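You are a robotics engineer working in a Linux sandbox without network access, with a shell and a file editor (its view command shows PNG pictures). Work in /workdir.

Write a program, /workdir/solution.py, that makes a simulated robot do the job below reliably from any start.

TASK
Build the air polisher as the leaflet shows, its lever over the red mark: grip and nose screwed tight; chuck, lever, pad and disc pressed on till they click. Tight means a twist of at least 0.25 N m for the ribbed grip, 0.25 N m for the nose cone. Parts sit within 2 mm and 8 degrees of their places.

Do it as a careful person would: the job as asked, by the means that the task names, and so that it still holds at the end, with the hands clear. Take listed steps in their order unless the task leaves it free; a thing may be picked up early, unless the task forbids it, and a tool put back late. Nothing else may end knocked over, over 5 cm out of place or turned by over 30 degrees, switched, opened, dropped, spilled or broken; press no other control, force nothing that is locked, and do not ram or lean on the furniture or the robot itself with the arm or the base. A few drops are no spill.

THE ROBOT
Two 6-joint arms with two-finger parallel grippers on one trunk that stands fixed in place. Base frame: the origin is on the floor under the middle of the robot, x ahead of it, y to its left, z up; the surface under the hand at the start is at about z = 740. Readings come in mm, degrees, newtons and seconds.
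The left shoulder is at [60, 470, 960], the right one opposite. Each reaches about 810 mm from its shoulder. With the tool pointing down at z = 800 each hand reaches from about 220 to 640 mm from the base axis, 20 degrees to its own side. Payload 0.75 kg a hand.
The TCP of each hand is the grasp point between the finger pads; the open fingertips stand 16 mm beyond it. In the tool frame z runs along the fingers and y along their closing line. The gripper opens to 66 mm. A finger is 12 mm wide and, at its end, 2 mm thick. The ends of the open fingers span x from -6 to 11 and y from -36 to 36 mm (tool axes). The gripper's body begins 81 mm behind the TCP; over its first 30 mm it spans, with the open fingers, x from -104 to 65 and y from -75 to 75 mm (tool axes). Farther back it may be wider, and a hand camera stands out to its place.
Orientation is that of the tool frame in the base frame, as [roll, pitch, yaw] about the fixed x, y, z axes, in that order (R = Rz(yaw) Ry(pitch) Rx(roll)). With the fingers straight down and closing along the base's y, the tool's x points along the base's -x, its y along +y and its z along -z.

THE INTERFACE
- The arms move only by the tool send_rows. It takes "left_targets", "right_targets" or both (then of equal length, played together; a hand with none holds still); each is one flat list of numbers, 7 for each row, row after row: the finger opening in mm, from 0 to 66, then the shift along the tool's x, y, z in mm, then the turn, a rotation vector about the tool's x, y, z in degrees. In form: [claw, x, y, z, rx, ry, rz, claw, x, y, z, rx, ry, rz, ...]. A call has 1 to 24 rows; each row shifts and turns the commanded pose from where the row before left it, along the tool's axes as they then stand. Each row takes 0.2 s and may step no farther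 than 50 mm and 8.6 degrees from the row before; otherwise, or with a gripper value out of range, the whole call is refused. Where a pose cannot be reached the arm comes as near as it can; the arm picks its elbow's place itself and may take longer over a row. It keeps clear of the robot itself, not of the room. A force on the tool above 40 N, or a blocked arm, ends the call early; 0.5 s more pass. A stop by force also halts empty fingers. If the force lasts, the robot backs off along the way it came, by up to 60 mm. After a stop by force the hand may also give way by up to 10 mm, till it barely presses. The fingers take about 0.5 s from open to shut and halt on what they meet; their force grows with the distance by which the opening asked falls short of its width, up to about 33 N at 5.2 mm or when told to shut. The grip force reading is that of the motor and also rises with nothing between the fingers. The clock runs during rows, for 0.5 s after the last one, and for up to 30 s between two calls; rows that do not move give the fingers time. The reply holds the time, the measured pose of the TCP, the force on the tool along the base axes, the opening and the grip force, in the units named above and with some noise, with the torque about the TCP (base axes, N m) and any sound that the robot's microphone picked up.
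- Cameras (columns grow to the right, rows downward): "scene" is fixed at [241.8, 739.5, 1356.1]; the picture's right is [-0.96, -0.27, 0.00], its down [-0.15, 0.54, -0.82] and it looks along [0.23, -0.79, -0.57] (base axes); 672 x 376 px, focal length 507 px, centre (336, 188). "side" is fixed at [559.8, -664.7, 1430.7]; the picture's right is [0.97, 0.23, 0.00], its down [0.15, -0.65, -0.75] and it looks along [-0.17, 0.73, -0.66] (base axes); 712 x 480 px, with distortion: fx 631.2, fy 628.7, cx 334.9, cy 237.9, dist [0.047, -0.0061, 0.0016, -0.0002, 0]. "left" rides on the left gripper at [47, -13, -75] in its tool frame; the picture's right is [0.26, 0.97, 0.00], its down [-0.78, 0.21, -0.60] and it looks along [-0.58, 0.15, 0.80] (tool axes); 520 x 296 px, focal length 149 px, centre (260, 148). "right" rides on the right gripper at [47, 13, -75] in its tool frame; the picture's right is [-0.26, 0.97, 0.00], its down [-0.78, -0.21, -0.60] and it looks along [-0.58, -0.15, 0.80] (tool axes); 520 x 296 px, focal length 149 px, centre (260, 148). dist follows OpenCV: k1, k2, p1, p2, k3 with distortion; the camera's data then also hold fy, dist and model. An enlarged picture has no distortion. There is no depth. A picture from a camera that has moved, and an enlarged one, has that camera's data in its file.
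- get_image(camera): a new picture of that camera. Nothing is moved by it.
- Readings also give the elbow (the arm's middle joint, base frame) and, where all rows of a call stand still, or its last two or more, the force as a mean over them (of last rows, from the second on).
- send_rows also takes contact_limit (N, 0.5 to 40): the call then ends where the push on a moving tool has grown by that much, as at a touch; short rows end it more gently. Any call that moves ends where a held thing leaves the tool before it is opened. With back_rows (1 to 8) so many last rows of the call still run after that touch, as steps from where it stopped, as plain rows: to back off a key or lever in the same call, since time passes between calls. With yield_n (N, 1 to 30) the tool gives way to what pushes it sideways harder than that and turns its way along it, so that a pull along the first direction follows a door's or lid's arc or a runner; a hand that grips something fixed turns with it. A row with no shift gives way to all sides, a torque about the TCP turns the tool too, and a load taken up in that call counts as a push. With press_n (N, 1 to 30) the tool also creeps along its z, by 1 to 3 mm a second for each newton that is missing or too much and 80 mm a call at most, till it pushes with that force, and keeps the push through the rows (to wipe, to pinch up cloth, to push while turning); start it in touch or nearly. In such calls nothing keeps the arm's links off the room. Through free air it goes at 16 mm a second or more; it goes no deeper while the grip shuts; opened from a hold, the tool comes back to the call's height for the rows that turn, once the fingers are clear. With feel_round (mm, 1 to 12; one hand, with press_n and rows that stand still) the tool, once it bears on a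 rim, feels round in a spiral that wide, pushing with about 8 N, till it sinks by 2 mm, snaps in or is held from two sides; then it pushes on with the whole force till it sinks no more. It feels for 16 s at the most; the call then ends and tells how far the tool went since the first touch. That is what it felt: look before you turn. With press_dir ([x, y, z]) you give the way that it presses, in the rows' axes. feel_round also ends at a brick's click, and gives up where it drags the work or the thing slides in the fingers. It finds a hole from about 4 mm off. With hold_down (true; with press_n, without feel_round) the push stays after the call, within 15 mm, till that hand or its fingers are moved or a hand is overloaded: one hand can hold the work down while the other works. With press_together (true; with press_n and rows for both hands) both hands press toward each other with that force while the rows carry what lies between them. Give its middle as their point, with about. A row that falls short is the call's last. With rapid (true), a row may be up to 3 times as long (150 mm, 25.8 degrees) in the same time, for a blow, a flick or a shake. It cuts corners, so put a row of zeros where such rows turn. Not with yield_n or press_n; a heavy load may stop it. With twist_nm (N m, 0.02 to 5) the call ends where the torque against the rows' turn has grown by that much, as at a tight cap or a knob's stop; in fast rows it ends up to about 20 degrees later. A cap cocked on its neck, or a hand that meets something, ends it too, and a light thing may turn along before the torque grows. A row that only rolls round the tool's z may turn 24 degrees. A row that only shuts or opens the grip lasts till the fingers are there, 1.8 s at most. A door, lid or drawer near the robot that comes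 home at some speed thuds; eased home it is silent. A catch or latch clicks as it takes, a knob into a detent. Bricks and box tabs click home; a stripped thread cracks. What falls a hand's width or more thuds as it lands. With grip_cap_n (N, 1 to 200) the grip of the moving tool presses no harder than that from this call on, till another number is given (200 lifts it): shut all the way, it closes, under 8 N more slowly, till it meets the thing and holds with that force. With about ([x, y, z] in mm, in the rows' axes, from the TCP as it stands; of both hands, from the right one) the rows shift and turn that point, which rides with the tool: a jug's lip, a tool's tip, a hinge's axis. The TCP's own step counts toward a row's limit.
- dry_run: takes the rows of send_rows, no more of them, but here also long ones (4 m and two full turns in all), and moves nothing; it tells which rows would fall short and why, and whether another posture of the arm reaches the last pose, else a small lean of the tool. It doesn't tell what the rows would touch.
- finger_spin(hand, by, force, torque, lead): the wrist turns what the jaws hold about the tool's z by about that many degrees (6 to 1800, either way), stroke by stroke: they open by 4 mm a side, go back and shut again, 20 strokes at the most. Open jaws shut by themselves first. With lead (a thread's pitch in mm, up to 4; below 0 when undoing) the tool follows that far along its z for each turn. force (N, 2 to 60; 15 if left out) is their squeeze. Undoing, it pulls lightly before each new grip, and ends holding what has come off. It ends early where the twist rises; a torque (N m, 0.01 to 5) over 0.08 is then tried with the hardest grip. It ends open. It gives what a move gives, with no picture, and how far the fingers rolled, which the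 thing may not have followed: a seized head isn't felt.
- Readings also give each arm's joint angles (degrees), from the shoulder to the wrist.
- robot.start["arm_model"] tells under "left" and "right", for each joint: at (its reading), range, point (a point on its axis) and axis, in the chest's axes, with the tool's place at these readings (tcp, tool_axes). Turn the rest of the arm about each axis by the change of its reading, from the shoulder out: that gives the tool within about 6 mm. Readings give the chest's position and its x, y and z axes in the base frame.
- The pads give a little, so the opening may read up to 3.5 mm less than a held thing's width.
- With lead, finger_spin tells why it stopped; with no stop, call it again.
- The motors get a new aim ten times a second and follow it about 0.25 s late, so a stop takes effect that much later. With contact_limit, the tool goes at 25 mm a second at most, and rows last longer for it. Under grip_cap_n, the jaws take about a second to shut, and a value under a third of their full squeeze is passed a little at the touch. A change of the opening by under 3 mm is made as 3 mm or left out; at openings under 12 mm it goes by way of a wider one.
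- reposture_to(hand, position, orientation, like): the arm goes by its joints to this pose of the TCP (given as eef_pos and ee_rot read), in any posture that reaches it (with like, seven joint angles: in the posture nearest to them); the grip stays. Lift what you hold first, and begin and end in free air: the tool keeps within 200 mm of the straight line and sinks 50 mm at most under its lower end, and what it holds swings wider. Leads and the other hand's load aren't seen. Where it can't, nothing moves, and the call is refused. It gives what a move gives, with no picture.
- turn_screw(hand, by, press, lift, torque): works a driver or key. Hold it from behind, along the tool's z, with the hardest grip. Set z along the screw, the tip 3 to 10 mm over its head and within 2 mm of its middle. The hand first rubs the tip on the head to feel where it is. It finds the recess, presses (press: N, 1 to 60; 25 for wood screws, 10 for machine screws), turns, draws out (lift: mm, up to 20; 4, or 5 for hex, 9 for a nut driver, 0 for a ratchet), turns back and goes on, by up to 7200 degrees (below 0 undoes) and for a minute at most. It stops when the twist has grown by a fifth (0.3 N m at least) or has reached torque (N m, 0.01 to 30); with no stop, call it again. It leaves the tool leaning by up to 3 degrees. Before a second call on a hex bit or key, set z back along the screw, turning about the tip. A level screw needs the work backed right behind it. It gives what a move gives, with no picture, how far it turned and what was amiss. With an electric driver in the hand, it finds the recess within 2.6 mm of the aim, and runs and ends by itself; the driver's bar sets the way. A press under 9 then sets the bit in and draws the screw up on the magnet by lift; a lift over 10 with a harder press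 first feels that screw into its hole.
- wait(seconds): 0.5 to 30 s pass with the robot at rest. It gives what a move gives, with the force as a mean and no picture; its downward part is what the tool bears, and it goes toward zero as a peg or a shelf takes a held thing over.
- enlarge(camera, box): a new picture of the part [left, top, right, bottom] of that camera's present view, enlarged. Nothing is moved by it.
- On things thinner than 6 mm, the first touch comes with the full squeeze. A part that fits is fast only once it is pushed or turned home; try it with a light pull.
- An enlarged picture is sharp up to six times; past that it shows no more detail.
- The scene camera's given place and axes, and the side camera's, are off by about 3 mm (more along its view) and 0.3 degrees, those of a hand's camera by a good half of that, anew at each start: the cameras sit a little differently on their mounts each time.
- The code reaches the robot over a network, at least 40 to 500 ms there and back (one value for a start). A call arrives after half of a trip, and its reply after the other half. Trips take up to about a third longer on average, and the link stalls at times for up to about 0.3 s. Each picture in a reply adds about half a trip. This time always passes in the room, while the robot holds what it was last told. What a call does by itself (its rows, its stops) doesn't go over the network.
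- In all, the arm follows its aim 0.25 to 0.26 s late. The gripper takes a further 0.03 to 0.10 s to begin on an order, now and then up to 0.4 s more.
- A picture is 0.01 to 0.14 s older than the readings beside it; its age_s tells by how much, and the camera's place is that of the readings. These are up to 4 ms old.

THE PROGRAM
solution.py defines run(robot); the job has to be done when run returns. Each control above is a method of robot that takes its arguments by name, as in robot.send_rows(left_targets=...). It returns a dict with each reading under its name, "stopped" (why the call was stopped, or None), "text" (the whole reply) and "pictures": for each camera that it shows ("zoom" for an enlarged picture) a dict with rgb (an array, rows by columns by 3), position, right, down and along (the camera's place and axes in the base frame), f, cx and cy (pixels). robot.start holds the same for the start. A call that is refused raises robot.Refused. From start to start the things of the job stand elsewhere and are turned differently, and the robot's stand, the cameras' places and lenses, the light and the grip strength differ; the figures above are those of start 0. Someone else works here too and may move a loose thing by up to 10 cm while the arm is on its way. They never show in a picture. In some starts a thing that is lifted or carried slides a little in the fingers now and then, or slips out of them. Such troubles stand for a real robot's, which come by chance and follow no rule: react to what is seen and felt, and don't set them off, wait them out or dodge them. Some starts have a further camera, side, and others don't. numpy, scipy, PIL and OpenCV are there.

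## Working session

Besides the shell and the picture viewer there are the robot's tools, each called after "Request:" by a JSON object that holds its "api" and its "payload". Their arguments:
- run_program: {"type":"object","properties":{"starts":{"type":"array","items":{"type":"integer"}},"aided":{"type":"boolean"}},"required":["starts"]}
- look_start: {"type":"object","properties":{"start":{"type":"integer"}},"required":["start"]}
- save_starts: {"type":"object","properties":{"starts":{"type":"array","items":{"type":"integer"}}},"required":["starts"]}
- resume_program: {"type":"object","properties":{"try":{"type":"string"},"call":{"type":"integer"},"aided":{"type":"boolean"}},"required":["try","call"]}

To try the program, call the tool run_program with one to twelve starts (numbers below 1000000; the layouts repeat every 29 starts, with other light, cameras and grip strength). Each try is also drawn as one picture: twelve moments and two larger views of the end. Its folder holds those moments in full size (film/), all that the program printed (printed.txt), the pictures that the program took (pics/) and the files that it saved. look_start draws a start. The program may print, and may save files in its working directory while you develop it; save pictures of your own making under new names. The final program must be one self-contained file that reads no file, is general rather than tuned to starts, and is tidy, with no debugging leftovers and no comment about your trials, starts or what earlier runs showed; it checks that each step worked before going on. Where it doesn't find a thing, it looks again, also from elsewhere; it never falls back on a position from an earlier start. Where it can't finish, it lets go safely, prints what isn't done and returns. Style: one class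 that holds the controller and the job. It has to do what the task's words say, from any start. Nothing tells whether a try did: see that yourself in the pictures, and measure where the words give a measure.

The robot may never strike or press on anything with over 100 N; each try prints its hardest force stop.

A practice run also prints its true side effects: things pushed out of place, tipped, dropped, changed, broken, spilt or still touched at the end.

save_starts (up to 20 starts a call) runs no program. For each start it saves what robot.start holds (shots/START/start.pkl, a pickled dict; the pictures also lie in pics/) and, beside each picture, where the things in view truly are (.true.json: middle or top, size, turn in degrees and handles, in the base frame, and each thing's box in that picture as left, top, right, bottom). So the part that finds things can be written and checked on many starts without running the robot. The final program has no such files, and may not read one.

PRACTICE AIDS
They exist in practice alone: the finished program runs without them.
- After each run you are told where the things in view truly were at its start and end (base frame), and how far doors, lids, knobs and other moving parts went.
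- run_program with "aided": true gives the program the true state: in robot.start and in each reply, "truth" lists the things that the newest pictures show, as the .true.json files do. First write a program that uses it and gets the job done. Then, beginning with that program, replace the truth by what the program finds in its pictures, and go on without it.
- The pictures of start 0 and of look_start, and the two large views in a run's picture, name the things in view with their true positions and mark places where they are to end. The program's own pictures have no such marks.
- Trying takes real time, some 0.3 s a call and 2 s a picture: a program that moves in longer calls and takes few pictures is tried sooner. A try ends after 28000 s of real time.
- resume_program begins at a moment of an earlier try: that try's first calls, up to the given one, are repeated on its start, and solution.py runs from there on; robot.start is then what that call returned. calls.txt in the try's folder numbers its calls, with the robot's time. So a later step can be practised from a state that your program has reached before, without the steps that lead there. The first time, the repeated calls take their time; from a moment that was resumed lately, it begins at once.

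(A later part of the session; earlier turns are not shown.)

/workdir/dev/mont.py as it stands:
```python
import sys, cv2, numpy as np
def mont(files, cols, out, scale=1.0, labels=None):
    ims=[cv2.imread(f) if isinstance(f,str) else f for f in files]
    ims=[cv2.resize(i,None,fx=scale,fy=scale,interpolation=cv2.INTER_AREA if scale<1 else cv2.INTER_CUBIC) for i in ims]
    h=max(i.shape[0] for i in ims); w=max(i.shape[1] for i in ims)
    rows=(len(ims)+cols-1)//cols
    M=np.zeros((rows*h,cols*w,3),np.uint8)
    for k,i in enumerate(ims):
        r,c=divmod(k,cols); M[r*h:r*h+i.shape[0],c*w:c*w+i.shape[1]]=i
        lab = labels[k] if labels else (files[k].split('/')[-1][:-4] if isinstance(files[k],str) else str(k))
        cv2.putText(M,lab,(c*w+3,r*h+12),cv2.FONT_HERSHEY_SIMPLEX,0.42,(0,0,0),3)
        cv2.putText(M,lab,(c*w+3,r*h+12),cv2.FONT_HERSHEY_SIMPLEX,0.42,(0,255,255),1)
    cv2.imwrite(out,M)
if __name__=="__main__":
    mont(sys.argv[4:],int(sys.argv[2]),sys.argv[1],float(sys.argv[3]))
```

Request:
{"api": "run_program", "payload": {"starts": [0], "aided": true}}

```text
start 0: the program ran to its end; ended at 30 s after 33 calls; force stops 0; side effects: none; picture: runs/004_start0/film.png
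truly, at the start (base frame, mm): tail head middle [341.0, -118.0, 771.0], turned -94.0 degrees; exhaust ring middle [328.0, -257.0, 760.0], turned -94.0 degrees; locating pin middle [533.0, 113.0, 779.0], turned -92.0 degrees; ball bearing middle [381.0, 175.0, 762.0], turned -92.0 degrees; end plate middle [385.0, 249.0, 760.0], turned -92.0 degrees; ball bearing middle [434.0, 174.0, 762.0], turned -92.0 degrees; end plate middle [459.0, 247.0, 760.0], turned -92.0 degrees; motor cylinder middle [535.0, 245.0, 776.0], turned -92.0 degrees; rotor middle [530.0, 171.0, 796.0], turned -92.0 degrees; vane middle [379.0, 117.0, 765.0], turned -92.0 degrees; vane middle [415.0, 116.0, 765.0], turned -92.0 degrees; vane middle [451.0, 115.0, 765.0], turned -92.0 degrees; vane middle [487.0, 114.0, 765.0], turned -92.0 degrees; shaft spacer middle [480.0, 172.0, 764.0], turned -92.0 degrees; ribbed grip middle [480.0, -263.0, 794.0], turned -94.0 degrees; nose cone middle [422.0, -163.0, 771.0], turned -94.0 degrees
truly, at the end (base frame, mm): tail head middle [341.0, -118.0, 771.0], turned -94.0 degrees; exhaust ring middle [328.0, -257.0, 760.0], turned -94.0 degrees; locating pin middle [533.0, 113.0, 779.0], turned -92.0 degrees; ball bearing middle [381.0, 175.0, 762.0], turned -92.0 degrees; end plate middle [385.0, 249.0, 760.0], turned -92.0 degrees; ball bearing middle [434.0, 174.0, 762.0], turned -92.0 degrees; end plate middle [459.0, 247.0, 760.0], turned -92.0 degrees; motor cylinder middle [535.0, 245.0, 776.0], turned -92.0 degrees; rotor middle [530.0, 171.0, 796.0], turned -92.0 degrees; vane middle [379.0, 117.0, 765.0], turned -92.0 degrees; vane middle [415.0, 116.0, 765.0], turned -92.0 degrees; vane middle [451.0, 115.0, 765.0], turned -92.0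 degrees; vane middle [487.0, 114.0, 765.0], turned -92.0 degrees; shaft spacer middle [480.0, 172.0, 764.0], turned -92.0 degrees; ribbed grip middle [480.0, -263.0, 794.0], turned -94.0 degrees; nose cone middle [422.0, -163.0, 771.0], turned -94.0 degrees
76.0], 'size': [48.0, 48.0, 40.0], 'yaw': -92.0, 'tilt': 0, 'foot_top_z': [756.0, 796.0]}, {'name': 'rotor', 'centre': [530.0, 171.0, 796.0], 'size': [30.0, 30.0, 102.0], 'yaw': -92.0, 'tilt': 0, 'foot_top_z': [745.0, 847.0]}, {'name': 'vane', 'centre': [379.0, 117.0, 765.0], 'size': [9.0, 3.0, 39.0], 'yaw': -92.0, 'tilt': 0, 'foot_top_z': [745.0, 784.0]}, {'name': 'vane', 'centre': [415.0, 116.0, 765.0], 'size': [9.0, 3.0, 39.0], 'yaw': -92.0, 'tilt': 0, 'foot_top_z': [745.0, 784.0]}, {'name': 'vane', 'centre': [451.0, 115.0, 765.0], 'size': [9.0, 3.0, 39.0], 'yaw': -92.0, 'tilt': 0, 'foot_top_z': [745.0, 784.0]}, {'name': 'vane', 'centre': [487.0, 114.0, 765.0], 'size': [9.0, 3.0, 39.0], 'yaw': -92.0, 'tilt': 0, 'foot_top_z': [745.0, 784.0]}, {'name': 'shaft spacer', 'centre': [480.0, 172.0, 764.0], 'size': [16.0, 16.0, 16.0], 'yaw': -92.0, 'tilt': 0, 'foot_top_z': [756.0, 772.0]}, {'name': 'ribbed grip', 'centre': [480.0, -263.0, 794.0], 'size': [57.0, 57.0, 76.0], 'yaw': -94.0, 'tilt': 0, 'foot_top_z': [756.0, 832.0]}, {'name': 'nose cone', 'centre': [422.0, -163.0, 771.0], 'size': [57.0, 57.0, 30.0], 'yaw': -94.0, 'tilt': 0, 'foot_top_z': [756.0, 786.0]}], 'pictures': {}}
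26.9 [369.7, 184.9, 932.2] [179.2, -0.8, 179.9] [-0.4, -0.2, -0.4] [-0.07, -0.06, 0.0] 66.0 [42.6, 16.4, 0.0, 92.9, 0.0, 71.9, 42.4] None [] 13.0
29.5 [369.8, 184.8, 932.6] [179.3, -0.8, 179.9] [-0.1, 0.0, -1.2] [-0.03, -0.07, -0.03] 66.0 [42.6, 16.4, 0.0, 92.9, 0.0, 71.9, 42.4] None [] 14.0
time: 29.5
left_eef_pos: [369.8, 184.8, 932.6]
left_ee_rot: [179.3, -0.8, 179.9]
left_wrist_force: [-0.1, 0.0, -1.2]
left_mean force: [0.13, 0.13, -1.07]
left_moment: [-0.03, -0.07, -0.03]
left_grip_width: 66.0
left_gripper_force: 0.1
left_joint angles: [42.6, 16.4, 0.0, 92.9, 0.0, 71.9, 42.4]
left_elbow: [164.1, 374.0, 1231.0]
right_eef_pos: [283.1, -62.4, 1036.3]
right_ee_rot: [-179.4, -0.4, -179.9]
right_wrist_force: [0.2, -0.6, -0.3]
right_mean force: [0.09, 0.05, -0.06]
right_moment: [-0.04, 0.01, 0.02]
right_grip_width: 66.0
right_gripper_force: 0.1
right_joint angles: [61.3, 22.1, 0.0, 63.9, 0.1, 94.7, 61.2]
right_elbow: [141.0, -322.2, 1215.0]
chest position: [0.1, -0.2, 960.0]
chest axes: [[1.0, 0.0, 0.0], [0.0, 1.0, 0.0], [0.0, 0.0, 1.0]]
dict_keys(['stopped', 'text', 'taken', 'truth', 'pictures']) taken 14.279937982559204
dict_keys(['stopped', 'text', '2.96 times; it has an f, cx and cy of its own', 'truth', 'pictures']) 2.96 times; it has an f, cx and cy of its own 14.476989030838013
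```

```bash
cd /workdir; cat runs/004_start0/printed.txt | cut -c1-900; cat runs/004_start0/calls.txt | head
```

```text
['Refused', 'start']
time: 0.8
left_eef_pos: [375.9, 183.4, 1009.5]
left_ee_rot: [179.5, -0.5, 179.9]
left_wrist_force: [-0.3, 0.0, -0.9]
left_mean force: [-0.55, 0.54, 0.1]
left_moment: [-0.01, -0.09, 0.04]
left_grip_width: 66.0
left_gripper_force: 0.2
left_joint angles: [42.2, 13.9, 0.0, 81.3, 0.0, 85.4, 42.1]
left_elbow: [156.1, 383.0, 1237.0]
right_eef_pos: [283.0, -62.6, 1036.3]
right_ee_rot: [-179.3, -0.4, -179.9]
right_wrist_force: [-0.1, 1.5, 1.3]
right_mean force: [0.2, 0.5, 0.17]
right_moment: [-0.06, 0.02, 0.0]
right_grip_width: 66.0
right_gripper_force: 0.0
right_joint angles: [61.3, 22.2, 0.0, 63.9, 0.1, 94.7, 61.2]
right_elbow: [141.0, -322.2, 1215.0]
left joints allow a turn about the tool's z of: [210.0, -130.0]
chest position: [0.1, -0.2, 960.0]
chest axes: [[1.0, 0.0, 0.0], [0.0, 1.0, 0.0], [0.0, 0.0, 1.0]]
0.8 [375.9, 183.4, 1009.5] [179.5, -0.5, 179.9] [-0.3, 0.0, -0.9] [-0.01, -0.09, 0.04] 66.0 [42.2, 13.9, 0.0, 81.3, 0.0, 85.4, 42.1] None [] 0.4
2.1 [376.2, 183.3, 938.1] [-179.9, 0.1, -180.0] [0.4, -1.1, 2.6] [0.13, 0.09, -0.01] 66.0 [42.2, 16.3, 0.0, 91.8, 0.0, 71.7, 42.1] None [] 1.0
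2.9 [375.9, 183.8, 936.2] [-180.0, 0.1, -180.0] [0.9, -0.4, 2.4] [0.14, 0.11, -0.01] 66.0 [42.2, 16.4, 0.0, 92.1, 0.0, 71.5, 42.1] None [] 1.4
3.7 [376.0, 184.1, 936.0] [-180.0, 0.0, -180.0] [1.1, -1.7, 3.0] [0.11, 0.06, 0.01] 66.0 [42.1, 16.4, 0.0, 92.2, 0.0, 71.5, 42.1] None [] 1.7
4.4 [376.4, 184.6, 935.9] [-180.0, 0.0, -180.0] [0.3, -1.4, 2.3] [0.09, 0.07, 0.0] 66.0 [42.1, 16.4, 0.0, 92.2, 0.0, 71.5, 42.0] None [] 2.1
5.2 [376.1, 185.8, 934.3] [179.8, -0.1, 180.0] [1.2, -1.3, 1.9] [0.15, 0.06, 0.01] 66.0 [42.0, 16.4, 0.0, 92.5, 0.0, 71.4, 41.9] None [] 2.5
6.0 [376.1, 186.2, 934.0] [179.8, -0.2, 180.0] [2.0, -1.7, 2.6] [0.1, 0.07, 0.01] 66.0 [41.9, 16.4, 0.0, 92.5, 0.0, 71.4, 41.9] None [] 2.9
6.8 [375.4, 187.8, 932.3] [179.7, -0.3, -180.0] [1.8, -1.9, 1.0] [0.14, 0.08, 0.0] 66.0 [41.8, 16.4, 0.0, 92.8, 0.0, 71.3, 41.7] None [] 3.3
7.5 [375.9, 188.5, 932.2] [179.6, -0.4, 179.9] [2.0, -2.1, 1.0] [0.08, 0.07, 0.01] 66.0 [41.7, 16.4, 0.0, 92.9, 0.0, 71.3, 41.6] None [] 3.7
8.3 [375.6, 188.8, 931.8] [179.6, -0.4, 180.0] [1.8, -1.7, 2.2] [0.14, 0.06, -0.03] 66.0 [41.7, 16.4, 0.0, 92.9, 0.0, 71.3, 41.6] None [] 4.0
9.1 [375.6, 188.8, 931.7] [179.6, -0.4, 180.0] [-0.4, 0.2, 0.9] [0.07, 0.1, 0.01] 66.0 [41.7, 16.4, 0.0, 93.0, 0.0, 71.3, 41.6] None [] 4.4
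9.8 [375.3, 188.6, 931.6] [179.6, -0.4, 179.9] [-1.0, 0.2, 0.9] [0.09, 0.03, -0.02] 66.0 [41.7, 16.4, 0.0, 93.0, 0.0, 71.2, 41.6] None [] 4.8
10.6 [374.9, 187.6, 931.8] [179.6, -0.4, 179.8] [-2.3, 1.5, 0.1] [0.03, 0.01, -0.04] 66.0 [41.9, 16.4, 0.0, 93.0, 0.0, 71.2, 41.6] None [] 5.1
11.4 [374.9, 187.4, 931.8] [179.6, -0.4, 179.8] [-2.5, 3.0, -0.8] [0.0, -0.02, -0.05] 66.0 [41.9, 16.4, 0.0, 92.9, 0.0, 71.2, 41.7] None [] 5.6
12.1 [375.3, 186.8, 932.5] [179.7, -0.3, 179.8] [-3.9, 4.5, -0.9] [-0.06, -0.04, 0.02] 66.0 [42.0, 16.4, 0.0, 92.8, 0.0, 71.2, 41.7] None [] 6.0
12.9 [374.7, 185.9, 932.5] [179.7, -0.3, 179.9] [-2.7, 2.6, 0.2] [-0.01, 0.01, -0.02] 66.0 [42.1, 16.4, 0.0, 92.7, 0.0, 71.2, 41.9] None [] 6.3
13.7 [374.6, 185.7, 932.6] [179.7, -0.3, 179.9] [-2.4, 0.8, 1.8] [0.02, 0.0, -0.01] 66.0 [42.1, 16.5, 0.0, 92.7, 0.0, 71.2, 41.9] None [] 6.7
14.5 [373.8, 184.6, 932.5] [179.7, -0.3, 179.9] [-0.3, 0.2, 1.0] [0.05, 0.02, -0.03] 66.0 [42.3, 16.5, 0.0, 92.7, 0.0, 71.2, 42.1] None [] 7.1
15.2 [373.4, 184.2, 932.4] [179.7, -0.3, 179.9] [1.9, -0.4, 1.2] [0.09, 0.03, -0.01] 66.0 [42.4, 16.5, 0.0, 92.7, 0.0, 71.2, 42.2] None [] 7.4
16.0 [373.0, 184.4, 932.1] [179.7, -0.3, 179.9] [1.8, -1.7, 2.2] [0.05, 0.03, -0.03] 66.0 [42.4, 16.5, 0.0, 92.8, 0.0, 71.2, 42.2] None [] 7.8
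16.8 [371.4, 184.4, 931.0] [179.5, -0.5, 179.9] [2.4, -3.6, 0.9] [0.09, 0.08, -0.04] 66.0 [42.5, 16.5, 0.0, 93.0, 0.0, 71.2, 42.3] None [] 8.3
17.6 [370.9, 184.0, 930.9] [179.5, -0.5, 179.9] [1.8, -1.4, 0.8] [0.03, 0.01, -0.01] 66.0 [42.6, 16.5, 0.0, 93.1, 0.0, 71.2, 42.4] None [] 8.7
18.4 [370.8, 184.2, 930.8] [179.5, -0.5, 179.9] [1.7, -0.1, 0.9] [-0.01, -0.01, -0.02] 66.0 [42.6, 16.5, 0.0, 93.1, 0.0, 71.2, 42.4] None [] 9.1
19.1 [370.7, 184.2, 930.8] [179.5, -0.5, 179.9] [1.1, -1.5, -1.2] [-0.09, -0.12, -0.02] 66.0 [42.6, 16.5, 0.0, 93.1, 0.0, 71.2, 42.4] None [] 9.5
19.9 [370.4, 184.7, 931.1] [179.4, -0.7, 179.9] [-0.7, 0.5, -1.1] [-0.17, -0.09, 0.0] 66.0 [42.6, 16.5, 0.0, 93.1, 0.0, 71.4, 42.4] None [] 9.8
20.7 [370.0, 184.9, 931.2] [179.3, -0.8, 179.9] [0.6, 1.5, -0.9] [-0.1, -0.15, 0.0] 66.0 [42.6, 16.4, 0.0, 93.1, 0.0, 71.5, 42.4] None [] 10.2
21.4 [369.3, 185.3, 931.1] [179.1, -0.9, 179.9] [-1.2, 2.1, -1.9] [-0.09, -0.12, -0.02] 66.0 [42.6, 16.4, 0.0, 93.1, 0.0, 71.8, 42.4] None [] 10.6
{'stopped': None, 'text': 'left hand would fall short: row 1 (row 1: joint 2 at its end (1 is at the shoulder); short by 42.0 mm and 0.0 degrees; no clear posture reaches the last pose from here; it does with the tool turned by [-21.0, -21.0, 0.0] degrees about the base axes)', 'left hand would fall short': 'row 1 (row 1: joint 2 at its end (1 is at the shoulder); short by 42.0 mm and 0.0 degrees; no clear posture reaches the last pose from here; it does with the tool turned by [-21.0, -21.0, 0.0] degrees about the base axes)', 'truth': [{'name': 'tail head', 'centre': [341.0, -118.0, 771.0], 'size': [56.0, 71.0, 53.0], 'yaw': -94.0, 'tilt': 0, 'foot_top_z': [745.0, 798.0]}, {'name': 'exhaust ring', 'centre': [328.0, -257.0, 760.0], 'size': [57.0, 57.0, 8.0], 'yaw': -94.0, 'tilt':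 0, 'foot_top_z': [756.0, 764.0]}, {'name': 'locating pin', 'centre': [533.0, 113.0, 779.0], 'size': [5.0, 5.
{'stopped': None, 'text': 'left hand would fall short: row 1 (row 1: the arm is stretched; short by 58.0 mm and 0.0 degrees; no clear posture reaches the last pose from here; it does with the tool turned by [-21.0, -21.0, 0.0] degrees about the base axes)', 'left hand would fall short': 'row 1 (row 1: the arm is stretched; short by 58.0 mm and 0.0 degrees; no clear posture reaches the last pose from here; it does with the tool turned by [-21.0, -21.0, 0.0] degrees about the base axes)', 'truth': [{'name': 'tail head', 'centre': [341.0, -118.0, 771.0], 'size': [56.0, 71.0, 53.0], 'yaw': -94.0, 'tilt': 0, 'foot_top_z': [745.0, 798.0]}, {'name': 'exhaust ring', 'centre': [328.0, -257.0, 760.0], 'size': [57.0, 57.0, 8.0], 'yaw': -94.0, 'tilt': 0, 'foot_top_z': [756.0, 764.0]}, {'name': 'locating pin', 'centre': [533.0, 113.0, 779.0], 'size': [5.0, 5.0, 70.0], 'yaw': -92.0, 'tilt': 0, 'foot_t
26.9 [369.7, 184.9, 932.2] [179.2, -0.8, 179.9] [-0.4, -0.2, -0.4] [-0.07, -0.06, 0.0] 66.0 [42.6, 16.4, 0.0, 92.9, 0.0, 71.9, 42.4] None [] 13.0
29.5 [369.8, 184.8, 932.6] [179.3, -0.8, 179.9] [-0.1, 0.0, -1.2] [-0.03, -0.07, -0.03] 66.0 [42.6, 16.4, 0.0, 92.9, 0.0, 71.9, 42.4] None [] 14.0
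time: 29.5
left_eef_pos: [369.8, 184.8, 932.6]
left_ee_rot: [179.3, -0.8, 179.9]
left_wrist_force: [-0.1, 0.0, -1.2]
left_mean force: [0.13, 0.13, -1.07]
left_moment: [-0.03, -0.07, -0.03]
left_grip_width: 66.0
left_gripper_force: 0.1
left_joint angles: [42.6, 16.4, 0.0, 92.9, 0.0, 71.9, 42.4]
left_elbow: [164.1, 374.0, 1231.0]
right_eef_pos: [283.1, -62.4, 1036.3]
right_ee_rot: [-179.4, -0.4, -179.9]
right_wrist_force: [0.2, -0.6, -0.3]
right_mean force: [0.09, 0.05, -0.06]
right_moment: [-0.04, 0.01, 0.02]
right_grip_width: 66.0
right_gripper_force: 0.1
right_joint angles: [61.3, 22.1, 0.0, 63.9, 0.1, 94.7, 61.2]
right_elbow: [141.0, -322.2, 1215.0]
chest position: [0.1, -0.2, 960.0]
chest axes: [[1.0, 0.0, 0.0], [0.0, 1.0, 0.0], [0.0, 0.0, 1.0]]
dict_keys(['stopped', 'text', 'taken', 'truth', 'pictures']) taken 14.279937982559204
dict_keys(['stopped', 'text', '2.96 times; it has an f, cx and cy of its own', 'truth', 'pictures']) 2.96 times; it has an f, cx and cy of its own 14.476989030838013
1 0.8 s send_rows
2 2.1 s send_rows
3 2.9 s send_rows
4 3.7 s send_rows
5 4.4 s send_rows
6 5.2 s send_rows
7 6.0 s send_rows
8 6.8 s send_rows
9 7.5 s send_rows
10 8.3 s send_rows
```

```bash
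cd /workdir; cat > dev/base0.py <<'EOF'
import numpy as np, time, pickle, os, cv2
from scipy.spatial.transform import Rotation as Rot
def rv(v): return Rot.from_rotvec(v).as_matrix()
def logr(R): return Rot.from_matrix(R).as_rotvec()
def pose(R,p):
    T=np.eye(4); T[:3,:3]=R; T[:3,3]=p; return T
def lean(az,th):
    a,t=np.radians([az,th]); z=np.array([np.sin(t)*np.cos(a),np.sin(t)*np.sin(a),-np.cos(t)]); y=np.array([-np.sin(a),np.cos(a),0])
    return np.stack([np.cross(y,z),y,z],1)
SH={'left':np.array([60,470,960.]),'right':np.array([60,-470,960.])}
def radial(h,p): return np.degrees(np.arctan2(p[1]-SH[h][1],p[0]-SH[h][0]))
class B:
    def __init__(s,robot):
        s.r=robot; s.last=robot.start; s.cmd={h:s.read(h) for h in SH}; s.claw={h:66 for h in SH}; s.log=[]
    def read(s,h): return pose(Rot.from_euler('xyz',s.last[h+'_ee_rot'],degrees=True).as_matrix(),s.last[h+'_eef_pos'])
    def rows(s,h,Ts,claw=None,**k):
        if claw is not None: s.claw[h]=claw
        out=[];C=s.cmd[h]
        for T in Ts:
            D=np.linalg.inv(C)@T; out+=[s.claw[h],*D[:3,3].tolist(),*np.degrees(logr(D[:3,:3])).tolist()]; C=T
        s.last=s.r.send_rows(**{h+'_targets':out},**k); s.cmd[h]=C
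        s.log.append(('move',h,C,{k:v for k,v in s.last.items() if k!='pictures'}))
        if s.last['stopped']: print('STOP',s.last['stopped'])
    def move(s,h,T,claw=None,step=25,hold=2):
        C=s.cmd[h]; w=logr(C[:3,:3].T@T[:3,:3]); d=T[:3,3]-C[:3,3]
        n=max(1,int(np.ceil(max(np.linalg.norm(d)/step,np.degrees(np.linalg.norm(w))/7))))
        Ts=[pose(C[:3,:3]@rv(w*i/n),C[:3,3]+d*i/n) for i in range(1,n+1)]+[T]*hold
        for i in range(0,len(Ts),24): s.rows(h,Ts[i:i+24],claw)
    def pic(s,cam,tag=''):
        p=s.r.get_image(camera=cam)['pictures'][cam]; s.log.append(('pic',cam,p,tag)); return p
    def zoom(s,cam,full,P,z,tag=''):
        d=np.array(P)-full['position']; w=d@full['along']; u=d@full['right']/w*full['f']+full['cx']; v=d@full['down']/w*full['f']+full['cy']
        H,W=full['rgb'].shape[:2]; a,b=W/z/2,H/z/2; u=np.clip(u,a,W-a); v=np.clip(v,b,H-b)
        p=s.r.enlarge(camera=cam,box=[float(x) for x in (u-a,v-b,u+a,v+b)])['pictures']['zoom']; s.log.append(('zoom',cam,p,tag)); return p
    def save(s): pickle.dump((s.r.start,s.log),open('log.pkl','wb'))
EOF
cat > dev/e1.py <<'EOF'
def run(robot):
    print(os.getcwd(), os.path.exists('/workdir/dev/base0.py'))
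    b=B(robot)
    P=dict(plate1=(385,249,760),plate2=(459,247,760),cyl=(535,245,785),bear1=(381,175,764),spacer=(480,172,766),rotor=(530,171,800),vane1=(379,117,770),pin=(533,113,790),fix=(497,2,760),
           tail=(341,-118,780),ring=(328,-257,760),nose=(422,-163,775),grip=(480,-263,810),chuck=(340,-190,770),disc=(405,-260,765),pad=(488,-172,768),lever=(498,-115,785))
    b.move('left',pose(lean(-30,10),[300,330,1000]))
    b.move('right',pose(lean(30,10),[300,-330,1000]))
    for cam in ('scene','side'):
        f=b.pic(cam)
        for n,p in P.items(): b.zoom(cam,f,p,6,n)
    for n,p in P.items():
        h='left' if p[1]>0 else 'right'
        az=radial(h,p)
        for k,(da,th,up,back) in enumerate([(0,25,100,45),(35,12,110,40),(-35,20,100,60)]):
            a=np.radians(az+da)
            q=np.array([p[0]-back*np.cos(a),p[1]-back*np.sin(a),max(p[2]+up*0.6,872 if (n in('cyl','spacer','rotor','pin','grip','pad','plate2','lever')) else 835)])
            c=b.cmd[h].copy(); 
            if k==0: c[2,3]=max(c[2,3],890); b.move(h,c,hold=0); b.move(h,pose(lean(az+da,th),[q[0],q[1],890]),hold=0)
            b.move(h,pose(lean(az+da,th),q),hold=4)
            f=b.pic(h,n); b.zoom(h,f,p,3,n)
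        if n=='fix': b.move('left',pose(lean(-30,10),[300,330,1000]))
    b.save()
EOF
cat dev/base0.py dev/e1.py > solution.py
```

```text
(no output)
```

Request:
{"api": "run_program", "payload": {"starts": [0]}}

```text
start 0: the program ran to its end; ended at 206 s after 226 calls; force stops 0; side effects: none; picture: runs/005_start0/film.png
truly, at the start (base frame, mm): tail head middle [341.0, -118.0, 771.0], turned -94.0 degrees; exhaust ring middle [328.0, -257.0, 760.0], turned -94.0 degrees; locating pin middle [533.0, 113.0, 779.0], turned -92.0 degrees; ball bearing middle [381.0, 175.0, 762.0], turned -92.0 degrees; end plate middle [385.0, 249.0, 760.0], turned -92.0 degrees; ball bearing middle [434.0, 174.0, 762.0], turned -92.0 degrees; end plate middle [459.0, 247.0, 760.0], turned -92.0 degrees; motor cylinder middle [535.0, 245.0, 776.0], turned -92.0 degrees; rotor middle [530.0, 171.0, 796.0], turned -92.0 degrees; vane middle [379.0, 117.0, 765.0], turned -92.0 degrees; vane middle [415.0, 116.0, 765.0], turned -92.0 degrees; vane middle [451.0, 115.0, 765.0], turned -92.0 degrees; vane middle [487.0, 114.0, 765.0], turned -92.0 degrees; shaft spacer middle [480.0, 172.0, 764.0], turned -92.0 degrees; ribbed grip middle [480.0, -263.0, 794.0], turned -94.0 degrees; nose cone middle [422.0, -163.0, 771.0], turned -94.0 degrees
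truly, at the end (base frame, mm): tail head middle [341.0, -118.0, 771.0], turned -94.0 degrees; exhaust ring middle [328.0, -257.0, 760.0], turned -94.0 degrees; locating pin middle [535.0, 113.0, 779.0], turned -91.0 degrees; ball bearing middle [382.0, 174.0, 762.0], turned -91.0 degrees; end plate middle [386.0, 248.0, 760.0], turned -91.0 degrees; ball bearing middle [436.0, 173.0, 762.0], turned -91.0 degrees; end plate middle [460.0, 247.0, 760.0], turned -91.0 degrees; motor cylinder middle [536.0, 245.0, 776.0], turned -91.0 degrees; rotor middle [533.0, 171.0, 796.0], turned -91.0 degrees; vane middle [381.0, 116.0, 765.0], turned -91.0 degrees; vane middle [417.0, 116.0, 765.0], turned -91.0 degrees; vane middle [453.0, 115.0, 765.0], turned -91.0 degrees; vane middle [489.0, 114.0, 765.0], turned -91.0 degrees; shaft spacer middle [482.0, 172.0, 764.0], turned -91.0 degrees; ribbed grip middle [480.0, -263.0, 794.0], turned -94.0 degrees; nose cone middle [422.0, -163.0, 771.0], turned -94.0 degrees
/workdir/runs/005_start0 True
```

```bash
cd /workdir; cat > dev/v1.py <<'EOF'
import pickle,sys,numpy as np
sys.path.insert(0,'dev')
from mont import mont
st,log=pickle.load(open('runs/005_start0/log.pkl','rb'))
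Z=[l for l in log if l[0]=='zoom' and l[1] in('left','right')]
L=[l for l in Z if l[1]=='left']; R=[l for l in Z if l[1]=='right']
mont([l[2]['rgb'][...,::-1][:,80:440] for l in L],6,'dev/m1.png',0.9,[l[3] for l in L])
mont([l[2]['rgb'][...,::-1][:,80:440] for l in R],6,'dev/m2.png',0.9,[l[3] for l in R])
for l in log:
    if l[0]=='move':
        f=l[3][l[1]+'_wrist_force']
        if np.linalg.norm(f)>7: print(l[3]['time'],l[1],l[2][:3,3].round(),l[3][l[1]+'_eef_pos'],f)
EOF
python3 dev/v1.py
```

```text
72.0 left [490. 169. 872.] [489.2, 170.0, 874.7] [-6.1, 4.8, -0.1]
95.0 left [493. 114. 872.] [493.2, 114.6, 874.3] [-7.7, 6.4, -0.7]
101.5 left [466.  35. 890.] [464.7, 37.3, 892.8] [-5.7, 5.5, -0.3]
106.2 left [458.  10. 835.] [458.3, 11.0, 837.7] [-7.4, 8.8, 0.1]
190.8 right [ 474. -210.  872.] [473.1, -207.0, 873.8] [-5.8, -4.0, -0.5]
201.6 right [ 487. -153.  872.] [485.2, -151.7, 873.1] [-6.3, -4.4, -1.1]
```

View /workdir/dev/m1.png

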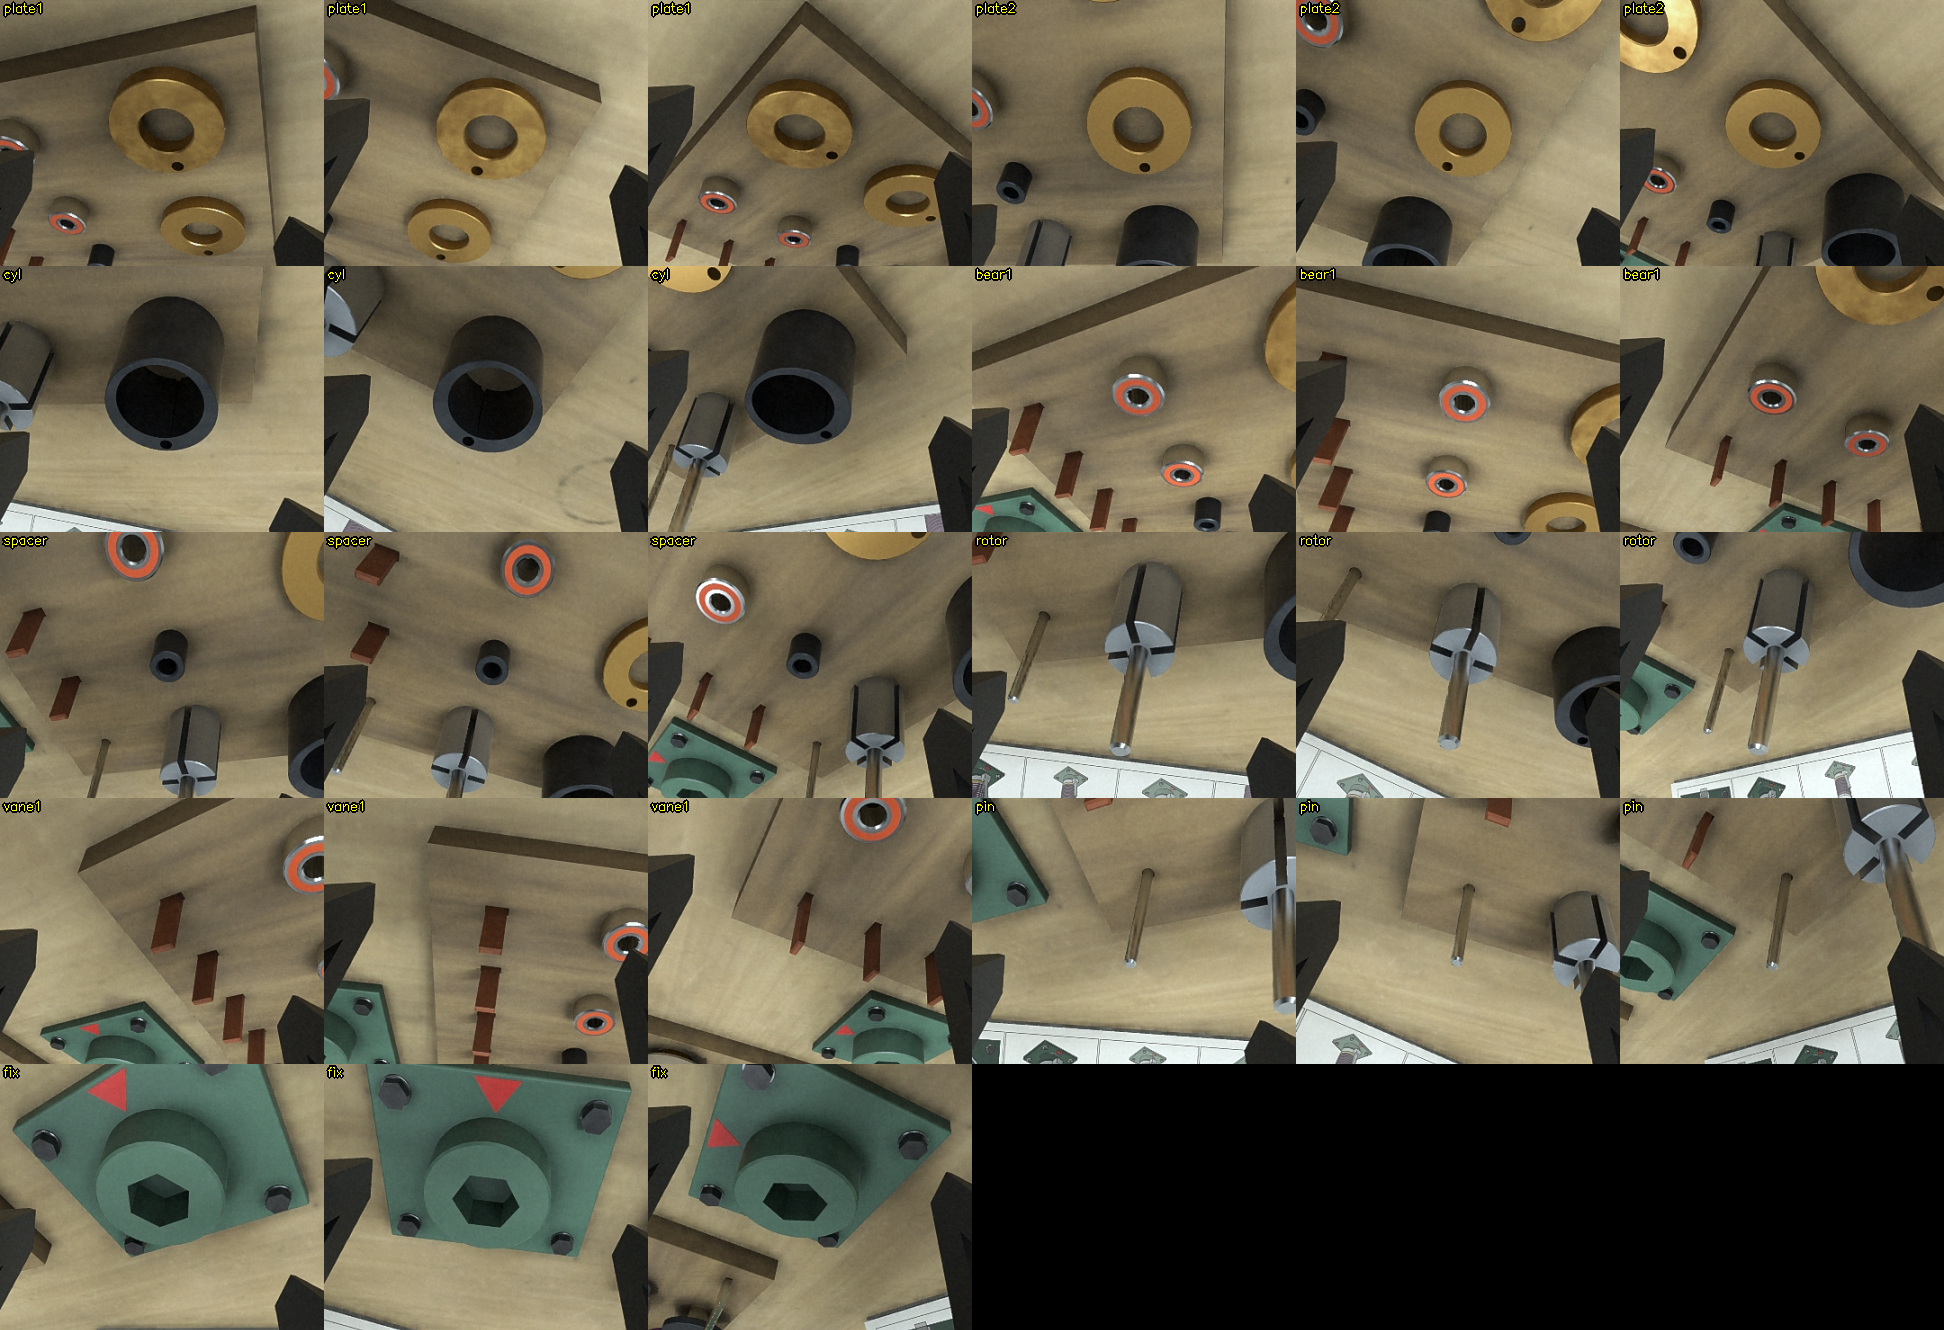

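View /workdir/dev/m2.png

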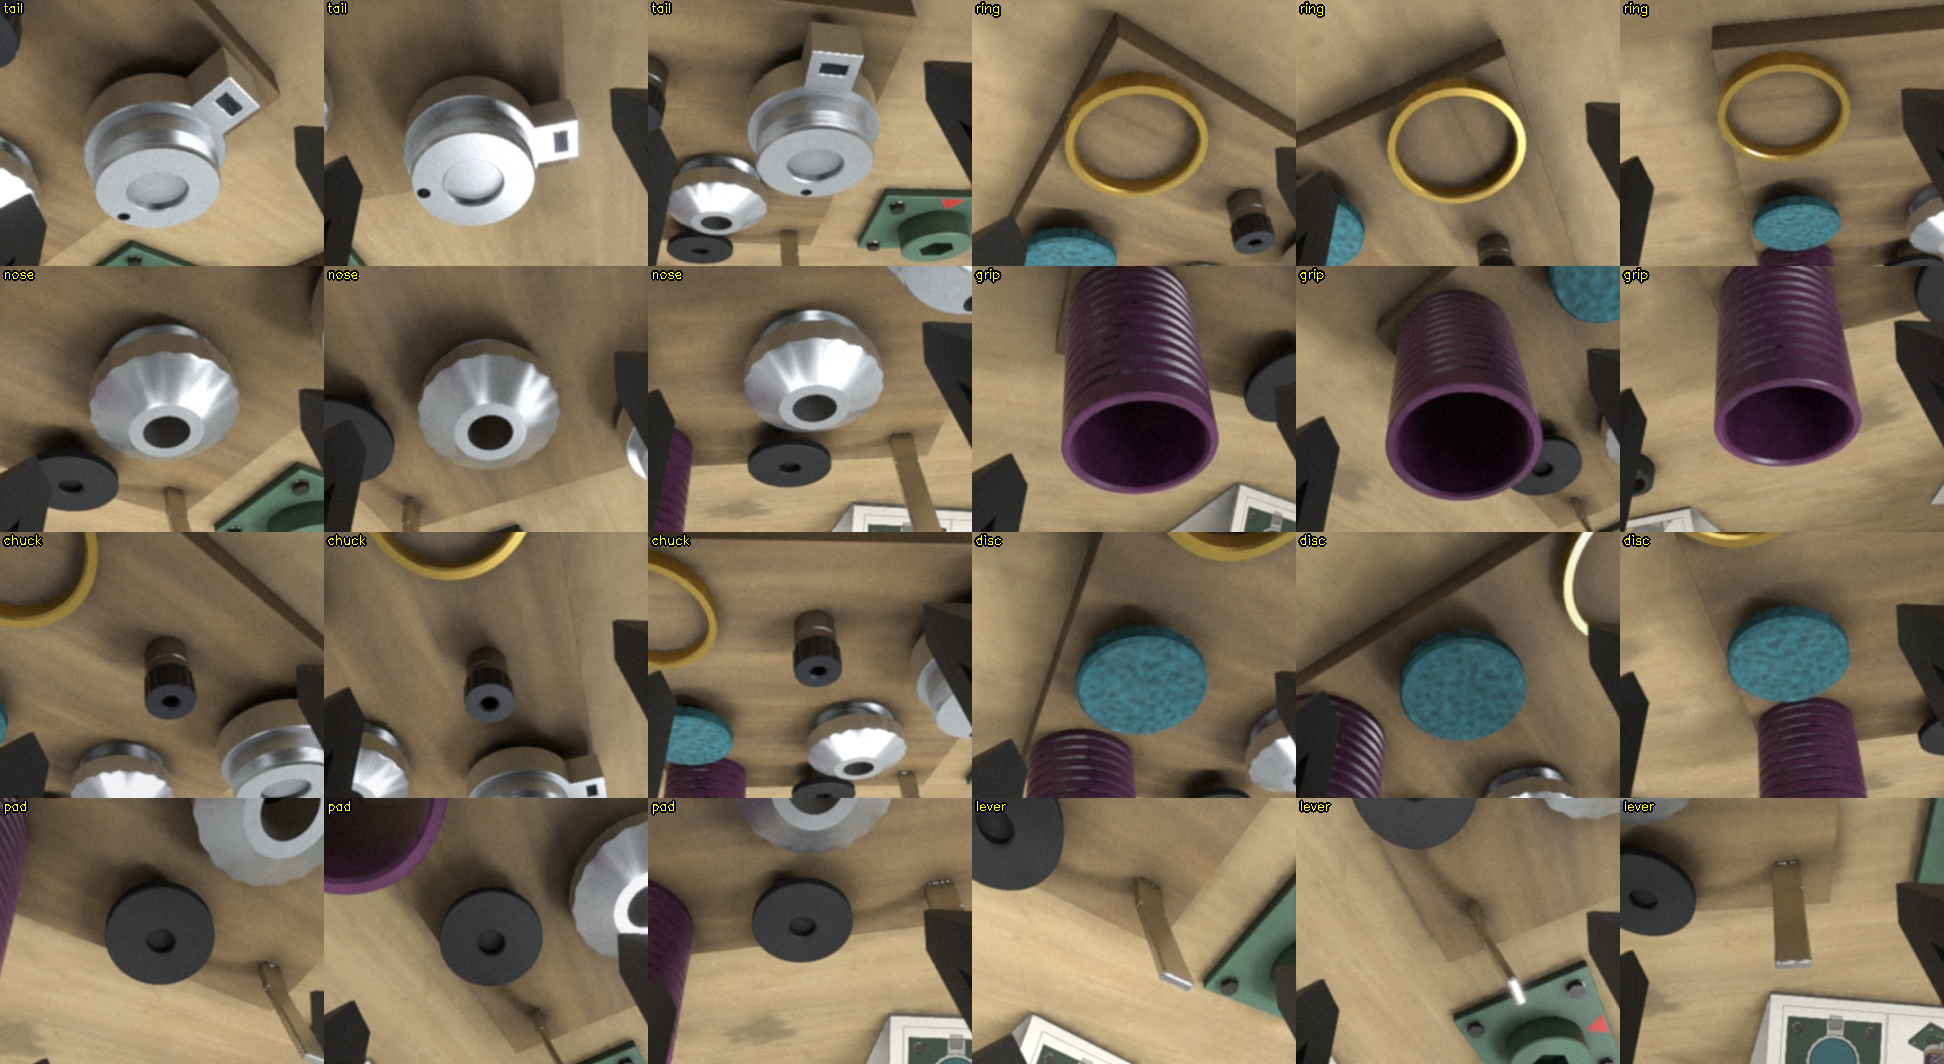

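```bash
cd /workdir; cat > dev/v1.py <<'EOF'
import pickle,sys,numpy as np
sys.path.insert(0,'dev')
from mont import mont
st,log=pickle.load(open('runs/005_start0/log.pkl','rb'))
Z=[l for l in log if l[0]=='zoom' and l[1] in('scene','side')]
S=[l for l in Z if (l[1]=='side' and l[3] in('fix','tail','nose','chuck','disc','pad','lever','grip')) or (l[1]=='scene' and l[3] in ('fix','cyl','rotor','bear1','tail','lever','plate1'))]
def crop(im):
    h,w=im.shape[:2]; return im[h//2-185:h//2+185,w//2-190:w//2+190,::-1]
mont([crop(l[2]['rgb']) for l in S],5,'dev/m1.png',1,[l[1]+l[3] for l in S])
EOF
python3 dev/v1.py
```

```text
(no output)
```

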